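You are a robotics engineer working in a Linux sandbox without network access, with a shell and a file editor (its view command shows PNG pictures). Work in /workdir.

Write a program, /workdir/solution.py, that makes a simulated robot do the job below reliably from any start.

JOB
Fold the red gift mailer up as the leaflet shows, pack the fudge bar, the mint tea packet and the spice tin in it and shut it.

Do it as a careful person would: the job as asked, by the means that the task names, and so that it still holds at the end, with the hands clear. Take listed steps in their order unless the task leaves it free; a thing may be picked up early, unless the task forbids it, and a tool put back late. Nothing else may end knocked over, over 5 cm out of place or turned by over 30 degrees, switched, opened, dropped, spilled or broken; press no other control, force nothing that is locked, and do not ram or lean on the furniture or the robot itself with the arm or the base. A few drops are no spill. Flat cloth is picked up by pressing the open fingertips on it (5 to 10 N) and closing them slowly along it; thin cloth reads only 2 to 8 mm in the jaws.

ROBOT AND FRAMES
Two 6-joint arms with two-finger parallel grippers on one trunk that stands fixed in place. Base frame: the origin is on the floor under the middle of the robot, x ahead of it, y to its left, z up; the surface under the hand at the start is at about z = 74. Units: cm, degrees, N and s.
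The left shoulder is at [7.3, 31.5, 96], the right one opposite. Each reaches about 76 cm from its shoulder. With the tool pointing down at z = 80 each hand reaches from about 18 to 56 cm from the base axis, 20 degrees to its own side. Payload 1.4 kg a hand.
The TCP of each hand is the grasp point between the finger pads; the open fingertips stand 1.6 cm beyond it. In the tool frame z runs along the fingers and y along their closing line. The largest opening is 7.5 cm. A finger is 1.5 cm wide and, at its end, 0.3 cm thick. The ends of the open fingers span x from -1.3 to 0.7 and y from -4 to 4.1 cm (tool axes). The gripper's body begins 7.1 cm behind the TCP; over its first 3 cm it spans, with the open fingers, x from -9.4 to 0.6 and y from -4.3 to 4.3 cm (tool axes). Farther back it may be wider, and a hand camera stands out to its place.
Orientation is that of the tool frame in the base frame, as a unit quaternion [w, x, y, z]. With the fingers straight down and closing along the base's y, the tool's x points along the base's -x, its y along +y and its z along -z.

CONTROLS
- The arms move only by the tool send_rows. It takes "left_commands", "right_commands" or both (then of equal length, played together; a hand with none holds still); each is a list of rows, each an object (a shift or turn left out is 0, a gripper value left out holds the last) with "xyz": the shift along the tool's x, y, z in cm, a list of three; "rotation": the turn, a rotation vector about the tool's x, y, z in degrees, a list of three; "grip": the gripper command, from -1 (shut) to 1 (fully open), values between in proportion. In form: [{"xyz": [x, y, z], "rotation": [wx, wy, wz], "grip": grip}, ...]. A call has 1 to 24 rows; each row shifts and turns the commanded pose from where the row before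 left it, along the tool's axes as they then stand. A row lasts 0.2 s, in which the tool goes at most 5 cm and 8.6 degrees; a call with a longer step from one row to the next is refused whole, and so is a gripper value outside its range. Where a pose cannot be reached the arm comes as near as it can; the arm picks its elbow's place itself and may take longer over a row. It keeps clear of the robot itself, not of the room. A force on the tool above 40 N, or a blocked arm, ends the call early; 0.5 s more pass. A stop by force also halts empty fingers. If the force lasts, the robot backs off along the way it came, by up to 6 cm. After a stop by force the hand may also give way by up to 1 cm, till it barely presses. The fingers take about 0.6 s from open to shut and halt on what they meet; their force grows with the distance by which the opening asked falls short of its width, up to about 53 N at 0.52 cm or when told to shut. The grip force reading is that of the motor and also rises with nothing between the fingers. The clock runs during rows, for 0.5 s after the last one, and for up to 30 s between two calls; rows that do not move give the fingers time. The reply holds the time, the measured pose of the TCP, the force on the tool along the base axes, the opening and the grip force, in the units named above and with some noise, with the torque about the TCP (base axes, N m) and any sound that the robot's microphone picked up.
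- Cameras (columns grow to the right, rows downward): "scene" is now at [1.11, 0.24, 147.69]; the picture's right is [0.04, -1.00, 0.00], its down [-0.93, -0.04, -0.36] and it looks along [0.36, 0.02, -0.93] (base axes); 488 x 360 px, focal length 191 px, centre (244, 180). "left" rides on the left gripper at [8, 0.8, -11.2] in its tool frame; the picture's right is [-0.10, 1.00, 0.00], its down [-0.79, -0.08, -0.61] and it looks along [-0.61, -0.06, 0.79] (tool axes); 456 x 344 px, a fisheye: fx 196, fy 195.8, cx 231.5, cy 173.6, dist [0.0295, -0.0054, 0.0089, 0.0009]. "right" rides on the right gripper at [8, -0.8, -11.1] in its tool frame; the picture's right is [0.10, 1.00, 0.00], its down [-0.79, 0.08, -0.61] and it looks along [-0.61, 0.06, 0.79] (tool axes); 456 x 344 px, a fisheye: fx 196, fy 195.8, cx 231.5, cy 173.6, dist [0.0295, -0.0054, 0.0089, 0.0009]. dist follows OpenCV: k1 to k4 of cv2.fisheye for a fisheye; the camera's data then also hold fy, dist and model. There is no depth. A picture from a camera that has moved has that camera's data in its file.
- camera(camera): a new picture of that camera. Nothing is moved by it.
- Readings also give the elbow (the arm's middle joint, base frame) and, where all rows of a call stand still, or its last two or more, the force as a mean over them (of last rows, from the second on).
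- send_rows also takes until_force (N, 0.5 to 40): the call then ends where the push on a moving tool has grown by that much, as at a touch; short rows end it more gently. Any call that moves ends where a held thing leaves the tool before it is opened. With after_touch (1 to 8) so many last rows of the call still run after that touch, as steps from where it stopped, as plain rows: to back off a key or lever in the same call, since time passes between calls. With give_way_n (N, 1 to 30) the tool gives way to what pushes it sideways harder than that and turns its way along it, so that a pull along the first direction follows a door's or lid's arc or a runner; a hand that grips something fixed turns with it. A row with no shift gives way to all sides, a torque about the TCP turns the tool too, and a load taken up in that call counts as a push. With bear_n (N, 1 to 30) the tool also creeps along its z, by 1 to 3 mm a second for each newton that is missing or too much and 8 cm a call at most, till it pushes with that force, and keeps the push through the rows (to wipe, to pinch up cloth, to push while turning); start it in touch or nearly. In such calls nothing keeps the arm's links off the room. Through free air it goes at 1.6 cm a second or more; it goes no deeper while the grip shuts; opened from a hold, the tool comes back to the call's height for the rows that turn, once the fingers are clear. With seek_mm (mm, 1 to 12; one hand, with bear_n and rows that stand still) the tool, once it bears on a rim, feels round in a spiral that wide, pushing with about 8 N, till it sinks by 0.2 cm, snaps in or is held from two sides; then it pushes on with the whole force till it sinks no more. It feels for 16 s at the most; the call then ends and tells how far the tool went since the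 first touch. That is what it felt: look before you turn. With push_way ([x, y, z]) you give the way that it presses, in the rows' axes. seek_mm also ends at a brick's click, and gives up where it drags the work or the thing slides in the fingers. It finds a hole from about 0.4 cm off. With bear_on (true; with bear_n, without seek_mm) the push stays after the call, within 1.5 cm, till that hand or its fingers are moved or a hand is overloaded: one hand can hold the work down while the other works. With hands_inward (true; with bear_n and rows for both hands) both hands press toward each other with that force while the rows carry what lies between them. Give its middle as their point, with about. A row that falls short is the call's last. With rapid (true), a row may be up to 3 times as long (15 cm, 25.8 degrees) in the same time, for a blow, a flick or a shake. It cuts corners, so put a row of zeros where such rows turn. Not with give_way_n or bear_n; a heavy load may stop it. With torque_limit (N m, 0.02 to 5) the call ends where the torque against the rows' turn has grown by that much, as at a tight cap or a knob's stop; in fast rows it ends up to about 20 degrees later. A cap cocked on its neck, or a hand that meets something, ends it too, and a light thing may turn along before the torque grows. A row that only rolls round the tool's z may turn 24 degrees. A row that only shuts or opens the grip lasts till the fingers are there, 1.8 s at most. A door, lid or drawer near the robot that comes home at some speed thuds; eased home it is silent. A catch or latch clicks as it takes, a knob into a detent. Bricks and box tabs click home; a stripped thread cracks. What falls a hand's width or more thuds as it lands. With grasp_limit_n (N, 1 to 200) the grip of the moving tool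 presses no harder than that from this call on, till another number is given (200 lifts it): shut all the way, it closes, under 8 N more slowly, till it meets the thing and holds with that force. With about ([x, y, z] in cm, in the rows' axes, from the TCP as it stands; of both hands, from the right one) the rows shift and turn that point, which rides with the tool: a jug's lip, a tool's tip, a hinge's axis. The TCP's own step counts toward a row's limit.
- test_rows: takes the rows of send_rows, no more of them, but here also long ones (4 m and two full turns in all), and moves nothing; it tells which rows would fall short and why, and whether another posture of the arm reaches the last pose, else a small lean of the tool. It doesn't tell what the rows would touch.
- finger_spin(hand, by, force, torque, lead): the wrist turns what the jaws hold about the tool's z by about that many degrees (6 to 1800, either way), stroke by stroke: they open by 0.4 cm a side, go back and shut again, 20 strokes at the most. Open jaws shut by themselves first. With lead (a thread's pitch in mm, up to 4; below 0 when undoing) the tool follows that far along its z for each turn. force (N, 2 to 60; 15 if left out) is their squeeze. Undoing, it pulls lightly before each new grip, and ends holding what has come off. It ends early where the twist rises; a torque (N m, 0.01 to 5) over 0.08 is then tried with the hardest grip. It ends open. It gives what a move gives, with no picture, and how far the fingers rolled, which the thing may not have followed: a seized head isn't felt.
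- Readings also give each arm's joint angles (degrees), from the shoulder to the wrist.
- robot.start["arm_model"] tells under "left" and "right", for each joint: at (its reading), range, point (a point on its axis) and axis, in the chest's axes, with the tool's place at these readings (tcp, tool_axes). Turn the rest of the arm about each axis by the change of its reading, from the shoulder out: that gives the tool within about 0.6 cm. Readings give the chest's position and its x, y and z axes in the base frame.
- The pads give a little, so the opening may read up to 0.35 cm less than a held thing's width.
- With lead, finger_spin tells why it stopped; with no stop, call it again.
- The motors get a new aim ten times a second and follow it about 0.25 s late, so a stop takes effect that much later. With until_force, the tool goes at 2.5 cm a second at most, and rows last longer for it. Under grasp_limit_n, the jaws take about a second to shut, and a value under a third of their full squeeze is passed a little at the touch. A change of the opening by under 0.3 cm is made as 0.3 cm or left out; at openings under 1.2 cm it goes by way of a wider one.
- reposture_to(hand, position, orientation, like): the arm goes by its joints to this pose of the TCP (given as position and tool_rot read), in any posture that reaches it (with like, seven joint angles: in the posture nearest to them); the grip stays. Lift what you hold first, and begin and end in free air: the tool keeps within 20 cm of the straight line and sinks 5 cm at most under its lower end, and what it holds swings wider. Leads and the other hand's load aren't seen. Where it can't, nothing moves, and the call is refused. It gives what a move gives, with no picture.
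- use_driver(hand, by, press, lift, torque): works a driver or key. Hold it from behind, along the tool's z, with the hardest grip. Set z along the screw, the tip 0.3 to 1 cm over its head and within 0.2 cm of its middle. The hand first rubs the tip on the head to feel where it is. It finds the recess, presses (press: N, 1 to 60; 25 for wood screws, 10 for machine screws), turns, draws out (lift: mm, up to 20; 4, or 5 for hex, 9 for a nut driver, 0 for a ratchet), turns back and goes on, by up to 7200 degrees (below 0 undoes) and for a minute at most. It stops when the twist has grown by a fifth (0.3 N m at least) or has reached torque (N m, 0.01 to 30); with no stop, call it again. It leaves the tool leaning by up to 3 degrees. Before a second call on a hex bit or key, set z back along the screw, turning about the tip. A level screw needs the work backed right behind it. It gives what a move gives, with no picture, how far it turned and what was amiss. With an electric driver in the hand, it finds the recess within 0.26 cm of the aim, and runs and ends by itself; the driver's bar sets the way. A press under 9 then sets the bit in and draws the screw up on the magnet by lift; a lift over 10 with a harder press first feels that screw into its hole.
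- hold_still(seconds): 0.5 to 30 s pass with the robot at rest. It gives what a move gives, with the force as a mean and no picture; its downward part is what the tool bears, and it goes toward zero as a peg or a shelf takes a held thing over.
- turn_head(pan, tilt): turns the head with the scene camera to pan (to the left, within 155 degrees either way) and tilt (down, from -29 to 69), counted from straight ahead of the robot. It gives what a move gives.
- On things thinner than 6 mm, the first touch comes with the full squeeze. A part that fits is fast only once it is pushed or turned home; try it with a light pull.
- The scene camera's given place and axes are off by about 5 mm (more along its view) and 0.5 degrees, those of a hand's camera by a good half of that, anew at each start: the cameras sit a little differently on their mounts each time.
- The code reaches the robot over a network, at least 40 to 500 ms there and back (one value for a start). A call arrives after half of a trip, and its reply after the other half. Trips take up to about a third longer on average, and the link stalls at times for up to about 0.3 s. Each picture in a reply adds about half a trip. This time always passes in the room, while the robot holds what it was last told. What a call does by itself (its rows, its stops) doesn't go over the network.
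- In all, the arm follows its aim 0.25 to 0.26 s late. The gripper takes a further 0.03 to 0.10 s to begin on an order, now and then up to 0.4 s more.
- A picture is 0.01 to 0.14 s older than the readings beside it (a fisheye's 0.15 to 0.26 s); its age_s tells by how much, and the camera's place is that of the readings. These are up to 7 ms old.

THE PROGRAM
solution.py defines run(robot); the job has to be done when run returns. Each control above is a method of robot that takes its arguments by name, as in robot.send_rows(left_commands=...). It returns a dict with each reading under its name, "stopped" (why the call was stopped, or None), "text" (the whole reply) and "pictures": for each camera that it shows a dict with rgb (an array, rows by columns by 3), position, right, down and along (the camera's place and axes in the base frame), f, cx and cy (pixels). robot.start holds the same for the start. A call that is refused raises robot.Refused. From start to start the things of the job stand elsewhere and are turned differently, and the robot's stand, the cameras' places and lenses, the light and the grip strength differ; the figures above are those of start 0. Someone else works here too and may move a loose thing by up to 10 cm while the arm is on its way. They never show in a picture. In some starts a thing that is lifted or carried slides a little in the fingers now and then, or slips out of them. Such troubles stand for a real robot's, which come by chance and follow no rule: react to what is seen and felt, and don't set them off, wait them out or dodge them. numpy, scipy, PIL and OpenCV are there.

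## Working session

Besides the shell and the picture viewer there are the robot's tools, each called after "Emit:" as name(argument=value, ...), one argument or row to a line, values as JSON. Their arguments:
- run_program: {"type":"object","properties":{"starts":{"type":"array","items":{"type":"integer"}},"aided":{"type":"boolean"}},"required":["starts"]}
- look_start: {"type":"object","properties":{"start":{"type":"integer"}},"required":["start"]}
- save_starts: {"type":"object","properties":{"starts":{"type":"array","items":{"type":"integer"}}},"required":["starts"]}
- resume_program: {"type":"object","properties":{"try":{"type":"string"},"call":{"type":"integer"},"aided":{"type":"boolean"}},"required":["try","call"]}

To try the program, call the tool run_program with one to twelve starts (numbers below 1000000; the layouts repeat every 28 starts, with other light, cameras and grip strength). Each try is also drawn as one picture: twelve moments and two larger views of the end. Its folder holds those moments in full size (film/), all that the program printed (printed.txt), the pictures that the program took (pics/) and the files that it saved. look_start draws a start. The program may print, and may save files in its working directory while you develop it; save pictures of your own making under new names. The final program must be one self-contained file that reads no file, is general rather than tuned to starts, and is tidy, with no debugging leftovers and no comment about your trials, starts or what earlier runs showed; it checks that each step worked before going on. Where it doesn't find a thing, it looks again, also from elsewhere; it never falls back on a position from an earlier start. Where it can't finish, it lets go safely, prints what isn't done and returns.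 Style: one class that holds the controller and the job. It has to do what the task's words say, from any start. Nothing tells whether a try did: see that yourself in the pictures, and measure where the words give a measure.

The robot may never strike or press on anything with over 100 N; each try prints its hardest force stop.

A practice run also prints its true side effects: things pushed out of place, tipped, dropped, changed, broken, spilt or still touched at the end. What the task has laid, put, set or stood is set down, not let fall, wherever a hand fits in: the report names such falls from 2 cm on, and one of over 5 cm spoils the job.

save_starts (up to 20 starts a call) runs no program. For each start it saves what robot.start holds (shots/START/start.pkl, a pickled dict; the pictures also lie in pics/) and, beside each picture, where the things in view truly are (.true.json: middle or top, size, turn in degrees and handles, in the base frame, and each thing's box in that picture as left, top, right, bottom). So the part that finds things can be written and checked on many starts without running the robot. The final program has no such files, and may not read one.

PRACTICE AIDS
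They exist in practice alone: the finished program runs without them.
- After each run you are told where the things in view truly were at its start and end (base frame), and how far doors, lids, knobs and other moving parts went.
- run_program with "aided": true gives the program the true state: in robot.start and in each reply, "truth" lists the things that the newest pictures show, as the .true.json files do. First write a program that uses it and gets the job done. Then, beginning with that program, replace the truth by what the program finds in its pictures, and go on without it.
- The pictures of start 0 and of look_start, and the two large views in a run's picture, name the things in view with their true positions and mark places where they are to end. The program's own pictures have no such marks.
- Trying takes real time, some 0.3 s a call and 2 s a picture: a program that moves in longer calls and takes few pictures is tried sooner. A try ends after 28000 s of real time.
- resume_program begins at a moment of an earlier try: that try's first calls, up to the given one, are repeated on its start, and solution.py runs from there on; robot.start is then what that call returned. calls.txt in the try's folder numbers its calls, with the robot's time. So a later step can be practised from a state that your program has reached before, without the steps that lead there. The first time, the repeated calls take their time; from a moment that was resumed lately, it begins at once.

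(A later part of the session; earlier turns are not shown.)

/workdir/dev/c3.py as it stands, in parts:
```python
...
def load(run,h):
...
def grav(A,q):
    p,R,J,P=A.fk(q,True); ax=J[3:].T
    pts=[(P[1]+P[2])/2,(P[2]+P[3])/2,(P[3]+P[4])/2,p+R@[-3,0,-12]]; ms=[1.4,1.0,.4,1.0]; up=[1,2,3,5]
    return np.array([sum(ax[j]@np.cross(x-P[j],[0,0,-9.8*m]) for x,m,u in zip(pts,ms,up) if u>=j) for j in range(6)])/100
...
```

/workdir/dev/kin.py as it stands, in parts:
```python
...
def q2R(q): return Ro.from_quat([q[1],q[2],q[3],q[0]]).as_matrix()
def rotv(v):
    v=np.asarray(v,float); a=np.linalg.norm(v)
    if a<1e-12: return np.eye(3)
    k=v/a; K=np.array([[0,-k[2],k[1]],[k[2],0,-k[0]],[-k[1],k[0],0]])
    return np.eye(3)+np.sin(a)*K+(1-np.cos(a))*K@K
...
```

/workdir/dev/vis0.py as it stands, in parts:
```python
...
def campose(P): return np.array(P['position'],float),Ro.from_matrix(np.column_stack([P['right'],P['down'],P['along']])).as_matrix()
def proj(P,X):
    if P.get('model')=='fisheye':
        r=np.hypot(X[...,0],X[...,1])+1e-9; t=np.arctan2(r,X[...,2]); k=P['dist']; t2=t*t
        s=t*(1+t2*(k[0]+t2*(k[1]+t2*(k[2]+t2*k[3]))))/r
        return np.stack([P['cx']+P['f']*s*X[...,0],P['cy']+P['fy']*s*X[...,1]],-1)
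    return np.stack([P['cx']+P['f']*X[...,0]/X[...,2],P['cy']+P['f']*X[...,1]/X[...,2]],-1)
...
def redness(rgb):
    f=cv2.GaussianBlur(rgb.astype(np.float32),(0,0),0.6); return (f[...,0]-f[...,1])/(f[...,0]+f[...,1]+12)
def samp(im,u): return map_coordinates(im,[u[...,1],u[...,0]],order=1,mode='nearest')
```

```bash
cd /workdir; ls runs/013_start12; cat runs/013_start12/*.py 2>/dev/null | head -40; cat runs/013_start12/out.txt | cut -c1-200
cat > dev/c4.py <<'E'
from c1 import *
from c3 import load,ARM,grav
from scipy.optimize import least_squares
def pts(P,o):
    rgb=P['rgb'].astype(np.float32); rd=redness(P['rgb'])
    A=np.array(poly); Bq=np.roll(A,-1,0); X=[];N=[]
    for a,b in zip(A,Bq):
        L=np.linalg.norm(b-a)
        if L<1.2: continue
        t=(b-a)/L
        for s in np.arange(.5,L-.4,.5): X.append(a+t*s); N.append([t[1],-t[0]])
    X=np.c_[X,np.zeros(len(X))]; N=np.c_[N,np.zeros(len(X))]
    X[:,2]=np.where(((o['p']-X)*N).sum(1)>0,0.,.3)
    u=proj(P,(X-o['p'])@o['R']); T=np.cross([0,0,1],N); t=proj(P,(X+.1*T-o['p'])@o['R'])-u; t/=np.linalg.norm(t,axis=1,keepdims=True); n=np.c_[-t[:,1],t[:,0]]
    n*=np.sign(((proj(P,(X+.1*N-o['p'])@o['R'])-u)*n).sum(1))[:,None]
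    ts=np.linspace(-4,4,33); U=u[:,None]+ts[:,None]*n[:,None]; G=samp(rgb[...,1],U); r=samp(rd,U); Rr=samp(rgb[...,0],U)
    ok=(r[:,:4].min(1)>.35)&(r[:,-4:].max(1)<.2)&(Rr[:,-4:].min(1)>90)&(u[:,0]>5)&(u[:,0]<450)&(u[:,1]>5)&(u[:,1]<338)
    lo=G[:,:4].mean(1,keepdims=True); hi=G[:,-4:].mean(1,keepdims=True)
    d=4.125-np.clip((G-lo)/(hi-lo+1e-3),0,1).sum(1)*.25
    return X[ok],(u+n*d[:,None])[ok],n[ok]
for run in ('014_start12','014_start20'):
  F=pickle.load(open(f'dev/fit_{run}.pkl','rb'))
  for h in ('right','left'):
    D=load(run,h); A=ARM[h]
    for o,f in zip(D,[f for f in F if h in f]):
        o['P']=pickle.load(open(f,'rb')); o['X'],o['u'],o['nn']=pts(o['P'],o); o['g']=grav(A,o['q'])
    for name,m in (('off',[1]*12+[1]*4+[0]*17),('lens',[1]*16+[1]*5+[0]*12),('lens+g+b',[1]*33)):
        m=np.array(m)
        def cam(x,o):
            p,R=A.fk(o['q']+np.radians(x[:6]+x[21:27]*(o['g']-D[0]['g'])+x[27:33]*o['dirn'])); pc=p+R@(o['cp']+x[6:9]); Rc=R@rotv(np.radians(x[9:12]))@o['cR']
            B=rotv([0,0,np.radians(x[14])])@o['B']; return (pc-o['c']-[x[12],x[13],0])@B,B.T@Rc
        def r1(x,o,p,R):
            P=dict(o['P']); P['f']*=1+x[16]/100; P['fy']*=1+x[16]/100; P['cx']+=x[17]; P['cy']+=x[18]; P['dist']=P['dist']+np.array([x[19]/100,0,0,0])
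            return ((proj(P,(o['X']-p)@R)-o['u'])*o['nn']).sum(1)+x[15]
        def res(x):
            x=x*m; return np.r_[np.concatenate([r1(x,o,*cam(x,o)) for o in D]),3*x/np.r_[[2]*6,[.2]*3,[.4]*3,.05,.05,.3,1,2,3,3,2,1,[1]*12]]
        s=least_squares(res,np.zeros(33),loss='cauchy'); x=s.x*m; T=[];rr=[]
        for o in D:
            p,R=cam(x,o); z=least_squares(lambda y:np.r_[r1(x,o,p+y[:3],rotv(y[3:])@R),y[:3]*5,y[3:]*150],np.zeros(6),loss='cauchy'); y=z.x; rr.append(z.fun[:-6])
            tip=(np.array([0,0,1.6])-o['cp'])@o['cR']; T.append(np.r_[o['B']@(y[:3]+np.cross(y[3:],R@tip)),np.degrees(o['B']@y[3:])])
        print(run,h,name,'mad %.2f own %.2f'%(np.median(abs(s.fun)),np.median(abs(np.concatenate(rr)))),'tip',np.std(T,0),'\n    off',x[:6],'cam',x[6:12],'bias,lens',x[15:20],*([x[21:27],x[27:]] if m[-1] else []))
E
time python3 dev/c4.py
```

```text
calls.txt
film
film.png
log.pkl
out.txt
p013_right.pkl
p013_right.png
pics
printed.txt
solution.py
import sys; sys.path.insert(0,'/workdir/dev')
from bot1 import *
def job(b):
    c,B=b.frame(); W=lambda *p:c+B@np.array(p,float)
    b.go('left',(W(-6,0,12),Rz(-60)@Ry(-20)@DOWN),W(-5,0,3),g=-1)
    b.go('left',W(-5,0,1),dict(F=(0,0,-25)),step=1); b.show('left')
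    for th,N in ((8,8),(45,8),(25,12)):
        c,B=b.frame()
        R=B@Ry(th)@Rz(90)@DOWN; F=np.array([-0.3,-3.8,1.6])
        print('tilt',th,N)
        b.go('right',(W(26,0,6),R),W(25.5,0,1.5),off=F)
        b.go('right',W(25.5,0,-0.5),off=F,step=0.7); z0=b.tip('right',F)[2]-74; b.show('right',off=F)
        b.go('right',W(25.5,0,z0-0.1),W(23.3,0,z0-0.1),off=F,step=0.4); b.show('right',off=F)
        e=((b.tip('right',F)-c)@B)[0]
        b.go('right',W(e,0,z0-0.1),F=B@[-N,0,0],off=F); b.show('right',off=F)
        for a in (3,7,12,20,30,45):
            r=np.radians(a); d=np.array([np.cos(r),0,np.sin(r)])
            b.go('right',W(*(d*12+[e-12,0,z0])),F=B@d*-N,off=F,step=0.7); b.show('right',off=F)
            if b.truth['right inner wall']['centre'][2]<74.25 and a>3: break
        b.pic('right')
        b.go('right',b.tip('right',F)+B@[3,0,0],W(27,0,9),off=F); b.show('right',off=F)
        if b.truth['right inner wall']['centre'][2]>74.6: break
def run(robot): main(robot,job)
2  d -5.0,0.0,1.0 at -5.3,-1.0,0.2 F -1.2,-0.6,26.5 box 42.2,1.8,74.1 -96 0 
tilt 8 8
4  d 25.5,-0.0,-0.5 at 25.4,-0.1,-0.1 F 0.6,-0.3,7.4 box 42.2,1.8,74.1 -96 0 
5  d 23.3,0.0,-0.2 at 24.0,-0.2,-0.0 F 4.5,-6.0,3.0 box 42.2,1.8,74.1 -96 0 
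6  d 24.0,-0.0,-0.2 at 23.8,-0.0,0.0 F 3.5,6.9,-2.3 box 42.2,1.8,74.1 -96 0 
7  d 24.0,-0.0,0.5 at 23.8,-0.0,0.3 F 6.6,-0.8,-3.8 box 42.2,1.8,74.1 -96 0 row=1
8  d 23.9,0.0,1.3 at 23.8,-0.0,1.2 F 6.3,0.5,-4.0 box 42.2,1.8,74.1 -96 0 rwt=2 row=2 riw=2
9  d 23.8,-0.0,2.4 at 23.6,-0.0,2.1 F 7.5,-0.6,-3.0 box 42.2,1.8,74.1 -96 0 rwt=6 row=2 riw=6
10  d 23.3,0.0,4.0 at 22.9,-0.0,3.8 F 7.0,-1.3,-2.7 box 42.2,1.8,74.1 -96 0 rwt=15 riw=15
11  d 22.4,0.0,5.9 at 21.5,-0.0,5.5 F 4.9,0.3,-0.8 box 42.2,1.8,74.1 -96 0 rwt=21 riw=26
12  d 20.5,0.0,8.4 at 17.9,0.5,7.6 F 0.8,-0.5,-3.0 box 42.2,1.8,74.1 -96 0 rwt=5 riw=15
14  d 27.0,0.0,9.0 at 26.9,0.1,9.2 F -2.4,6.2,-1.1 box 42.2,1.8,74.1 -96 0 rwt=5 riw=15
014_start12 right off mad 0.52 own 0.23 tip [0.09 0.11 0.11 0.2  0.17 0.18] 
    off [-0.73  0.35  0.18  2.02 -2.65  0.7 ] cam [ 0.25  0.01 -0.17  0.08 -0.27 -2.13] bias,lens [ 0.45 -0.   -0.    0.    0.  ]
014_start12 right lens mad 0.47 own 0.20 tip [0.07 0.1  0.1  0.18 0.18 0.18] 
    off [-0.77  0.36  0.25  1.92 -2.62  0.85] cam [ 0.06  0.    0.15  0.09  0.03 -2.25] bias,lens [ 0.56 -1.18  0.05 -1.37  0.  ]
014_start12 right lens+g+b mad 0.38 own 0.20 tip [0.06 0.09 0.1  0.17 0.16 0.14] 
    off [-0.8   0.06  0.29  2.27 -2.57  0.53] cam [ 0.06  0.02  0.21 -0.33  0.06 -2.26] bias,lens [ 0.42 -0.81  1.59 -0.63  0.11] [ 0.    0.04 -0.    0.6  -0.05  1.89] [-0.13 -0.04 -0.01  0.03 -0.06 -0.02]
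014_start12 left off mad 0.59 own 0.22 tip [0.13 0.16 0.2  0.18 0.43 0.2 ] 
    off [-0.76  0.23  0.55  2.78 -0.78  1.16] cam [ 0.08 -0.3  -0.41 -0.49 -0.19  0.  ] bias,lens [ 0.56 -0.    0.    0.    0.  ]
014_start12 left lens mad 0.57 own 0.22 tip [0.13 0.14 0.2  0.19 0.39 0.25] 
    off [ 0.11  0.17  0.57  2.83 -0.72  0.59] cam [-0.05 -0.52  0.01  0.47  0.11 -0.  ] bias,lens [ 0.75 -1.05 -4.32 -1.58 -0.35]
014_start12 left lens+g+b mad 0.45 own 0.21 tip [0.08 0.14 0.17 0.18 0.26 0.14] 
    off [-0.79  0.23  0.23  3.34 -0.43  0.5 ] cam [ 0.05 -0.44  0.07  0.75  0.17 -0.  ] bias,lens [ 0.56 -0.43 -4.66 -2.32 -0.23] [-0.    0.04  0.17  0.45 -0.55  1.56] [-0.14 -0.1  -0.03 -0.11 -0.08 -0.01]
014_start20 right off mad 0.46 own 0.21 tip [0.1  0.11 0.12 0.23 0.22 0.16] 
    off [0.01 0.28 0.34 0.64 0.34 1.42] cam [ 0.56  0.32 -0.68  0.13 -0.35 -0.  ] bias,lens [ 0.36 -0.   -0.   -0.   -0.  ]
014_start20 right lens mad 0.44 own 0.20 tip [0.1  0.11 0.12 0.21 0.22 0.16] 
    off [0.31 0.26 0.4  0.59 0.35 1.22] cam [ 0.47  0.43 -0.53 -0.13 -0.06 -0.  ] bias,lens [ 0.42 -0.56  1.46 -0.98  0.09]
014_start20 right lens+g+b mad 0.37 own 0.20 tip [0.06 0.06 0.1  0.21 0.18 0.11] 
    off [ 0.2  -0.13  0.42  1.04  0.35  1.29] cam [ 0.46  0.31 -0.36 -0.04 -0.06  0.  ] bias,lens [ 0.26 -0.21  0.75 -0.49  0.24] [-0.    0.03  0.02  0.58  0.31  1.2 ] [-0.13 -0.04 -0.02  0.04 -0.1  -0.11]
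014_start20 left off mad 0.64 own 0.25 tip [0.09 0.22 0.16 0.22 0.33 0.28] 
    off [-0.54  0.13  0.12  0.19 -0.51 -2.73] cam [-0.22 -0.1   0.02 -0.07  0.    0.04] bias,lens [0.5 0.  0.  0.  0. ]
014_start20 left lens mad 0.60 own 0.28 tip [0.1  0.18 0.15 0.25 0.29 0.27] 
    off [-0.19 -0.06  0.42  0.08 -0.55 -1.36] cam [-0.38  0.01  0.63  0.75  1.33  1.93] bias,lens [ 0.74 -2.12 -4.66 -5.47  0.67]
014_start20 left lens+g+b mad 0.41 own 0.25 tip [0.06 0.13 0.13 0.29 0.21 0.19] 
    off [-0.91 -0.01  0.29  0.32 -0.37 -0.99] cam [-0.18  0.01  0.48  1.05  0.65  2.44] bias,lens [ 0.48 -0.77 -5.84 -3.58  0.29] [ 0.    0.05  0.13  0.19 -0.21  1.33] [-0.22 -0.13 -0.05 -0.13 -0.12 -0.05]
real	0m47.948s
user	0m58.682s
sys	0m0.382s
```

```bash
cd /workdir; cat > dev/h1.py <<'E'
from vis0 import *
ims=[]
for n in ('side_open','front_open','front_shut'):
    P=pickle.load(open(f'runs/005_start9/{n}.pkl','rb')); r=P['r'] if 'r' in P else P
    pc,Rc=campose(P)
    h=max(('left','right'),key=lambda h:np.linalg.norm(np.array(r[h+'_position'])-pc))
    p,R=np.array(r[h+'_position']),q2R(r[h+'_tool_rot']); print(n,h,'cam in tool',(pc-p)@R)
    a,z=np.meshgrid(np.arange(-14,14,.045),np.arange(-26,5,.045))
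    X=np.stack([a,0*a,z],-1) if 'side' in n else np.stack([0*a-(0 if ((pc-p)@R)[0]>0 else 4),a,z],-1)
    u=proj(P,((X@R.T+p)-pc)@Rc).astype(np.float32); im=cv2.remap(P['rgb'],u[...,0],u[...,1],cv2.INTER_CUBIC)
    im=(255*(im/255.)**.55).astype(np.uint8)
    for k in range(-14,14,2):
        for m in range(-26,5,2): cv2.circle(im,(int((k+14)/.045),int((m+26)/.045)),3 if k==0 or m==0 else 1,(255,255,0),-1)
    ims.append(im)
cv2.imwrite('v/a.png',np.hstack(ims)[...,::-1])
E
python3 dev/h1.py; python3 - <<'E'
import pickle,numpy as np
d=pickle.load(open('/workdir/shots/0/start.pkl','rb'));print(d['arm_model']['right'])
import json,glob
for i in range(28):
    T={}
    for f in glob.glob(f'/workdir/shots/{i}/pics/*.true.json'):
        for t in json.load(open(f))['things']: T[t['name']]=t
    print(i,*[f"{k[:3]}({T[k]['centre'][0]:.0f},{T[k]['centre'][1]:.0f},{T[k]['yaw']:.0f})" for k in ('red gift mailer','fudge bar','mint tea packet','spice tin') if k in T],end=' | ' if i%2==0 else '\n')
E
```

```text
side_open right cam in tool [-1.55 23.15 -1.54]
front_open right cam in tool [-23.64  12.14  -2.27]
front_shut right cam in tool [-24.14   7.1   -2.18]
{'at': [47.47, 23.12, 0.0, 83.34, 73.41, 89.6, 46.55], 'range': [[-148.0, 173.0], [-88.0, 118.0], [0.0, 0.0], [2.0, 175.0], [-88.0, 88.0], [2.0, 178.0], [-118.0, 118.0]], 'point': [[6.0, -30.0, -4.09], [7.35, -28.52, 0.0], [7.35, -28.52, 0.0], [14.36, -20.89, 24.28], [31.39, -2.32, 23.09], [34.07, 0.61, 15.7], [31.39, -2.28, 12.16]], 'axis': [[0.0, 0.0, 1.0], [-0.737, 0.6759, 0.0], [0.0, 0.0, 0.0], [-0.737, 0.6759, 0.0], [-0.737, 0.6759, 0.0], [-0.6759, -0.737, -0.0023], [-0.0035, 0.0064, -1.0]], 'slides': [False, False, False, False, False, False, False], 'tcp': [26.94, -2.27, -0.92], 'tool_axes': [[-0.9999, -0.0161, 0.0034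], [-0.0161, 0.9999, 0.0064], [-0.0035, 0.0064, -1.0]]}
0 red(32,9,-108) fud(42,37,139) min(55,30,-149) spi(58,-20,-178) | 1 red(38,-14,31) fud(46,26,-28) min(33,26,-66) spi(37,-45,127)
2 red(32,11,-82) fud(24,38,-154) min(40,45,-33) spi(33,-22,-150) | 3 red(32,9,-81) fud(33,46,-52) min(22,46,142) spi(32,-22,-170)
4 red(42,14,-111) fud(53,41,-31) min(68,34,-96) spi(46,-17,94) | 5 red(42,-4,-69) fud(47,34,-78) min(54,24,-162) spi(46,-38,-138)
6 red(48,-15,-140) fud(53,24,93) min(70,13,30) spi(42,-40,91) | 7 red(37,5,50) fud(31,36,80) min(59,31,135) spi(51,-18,26)
8 red(39,-12,44) fud(31,40,157) min(49,19,148) spi(43,-42,145) | 9 red(45,-10,-86) fud(38,29,-105) min(47,34,167) spi(43,-42,147)
10 red(48,1,-3) fud(48,47,-93) min(30,44,-156) spi(48,-20,95) | 11 red(42,-6,-52) fud(44,17,-98) min(63,32,-51) spi(42,-30,-80)
12 red(42,2,-96) fud(56,20,15) min(46,34,78) spi(44,-36,-123) | 13 red(44,1,-97) fud(66,35,-103) min(53,32,35) spi(55,-17,-122)
14 red(35,15,-106) fud(51,35,100) min(60,36,-116) spi(55,-12,-172) | 15 red(46,-12,-16) fud(49,29,6) min(30,8,-122) spi(40,-32,31)
16 red(38,10,-97) fud(31,50,-177) min(36,40,-134) spi(40,-28,44) | 17 red(34,2,-74) fud(33,42,-168) min(42,28,-42) spi(51,-27,-121)
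18 red(42,2,-97) fud(62,35,-135) min(61,22,-63) spi(42,-44,39) | 19 red(47,1,160) fud(40,32,-108) min(65,36,26) spi(51,-31,-4)
20 red(38,7,-80) fud(50,51,-28) min(42,39,45) spi(49,-28,59) | 21 red(42,4,-107) fud(56,41,-113) min(60,29,-4) spi(44,-36,-90)
22 red(36,8,-74) fud(63,31,-159) min(54,46,141) spi(51,-28,-23) | 23 red(53,2,102) fud(33,23,168) min(44,34,10) spi(40,-31,176)
24 red(34,10,138) fud(28,31,73) min(47,29,-53) spi(29,-29,83) | 25 red(40,9,-83) fud(74,42,-56) min(51,32,89) spi(38,-23,86)
26 red(40,-4,-61) fud(56,31,-8) min(44,28,32) spi(35,-41,141) | 27 red(38,0,23) fud(30,40,15) min(46,42,136) spi(28,-31,37)
```

View /workdir/v/a.png

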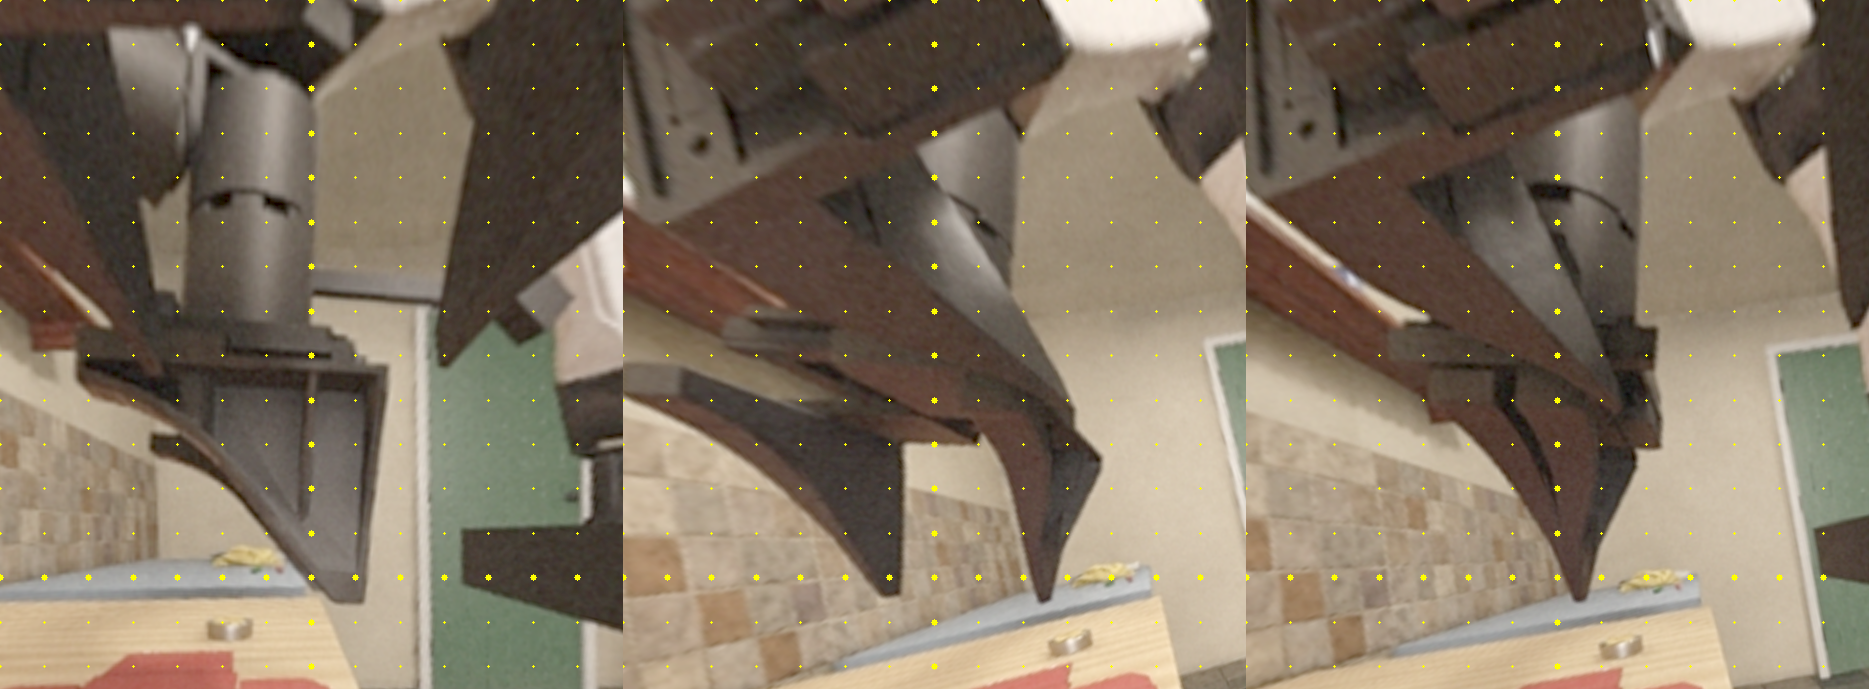

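```bash
cd /workdir; cat > dev/h2.py <<'E'
from vis0 import *
ims=[]
for run,h in (('014_start12','right'),('014_start20','left')):
    L=[pickle.load(open(f,'rb')) for f in sorted(glob.glob(f'runs/{run}/p*{h}.pkl'))]; P=L[0]; r=P['r']
    med=np.percentile(np.stack([p['rgb'] for p in L]),80,axis=0).astype(np.uint8)
    pc,Rc=campose(P); p,R=np.array(r[h+'_position']),q2R(r[h+'_tool_rot'])
    print(h,(pc-p)@R,(R.T@Rc).T)
    a,z=np.meshgrid(np.arange(-9,9,.02),np.arange(3,-11,-.02))
    X=np.stack([0*a+.65,a,z],-1)
    u=proj(P,((X@R.T+p)-pc)@Rc).astype(np.float32); im=cv2.remap(med,u[...,0],u[...,1],cv2.INTER_CUBIC)
    im=(255*(im/255.)**.6).astype(np.uint8)
    for k in range(-9,9):
        for m in range(-11,4): cv2.circle(im,(int((k+9)/.02),int((3-m)/.02)),3 if k==0 or m==0 else 1,(0,255,255),-1)
    ims.append(im)
cv2.imwrite('v/a.png',np.hstack(ims)[...,::-1])
E
python3 dev/h2.py
```

```text
right [  8.12  -0.8  -11.15] [[ 0.1   1.    0.  ]
 [-0.79  0.08 -0.61]
 [-0.61  0.06  0.79]]
left [  7.96   0.79 -11.17] [[-0.1   1.   -0.  ]
 [-0.79 -0.08 -0.61]
 [-0.61 -0.06  0.79]]
```

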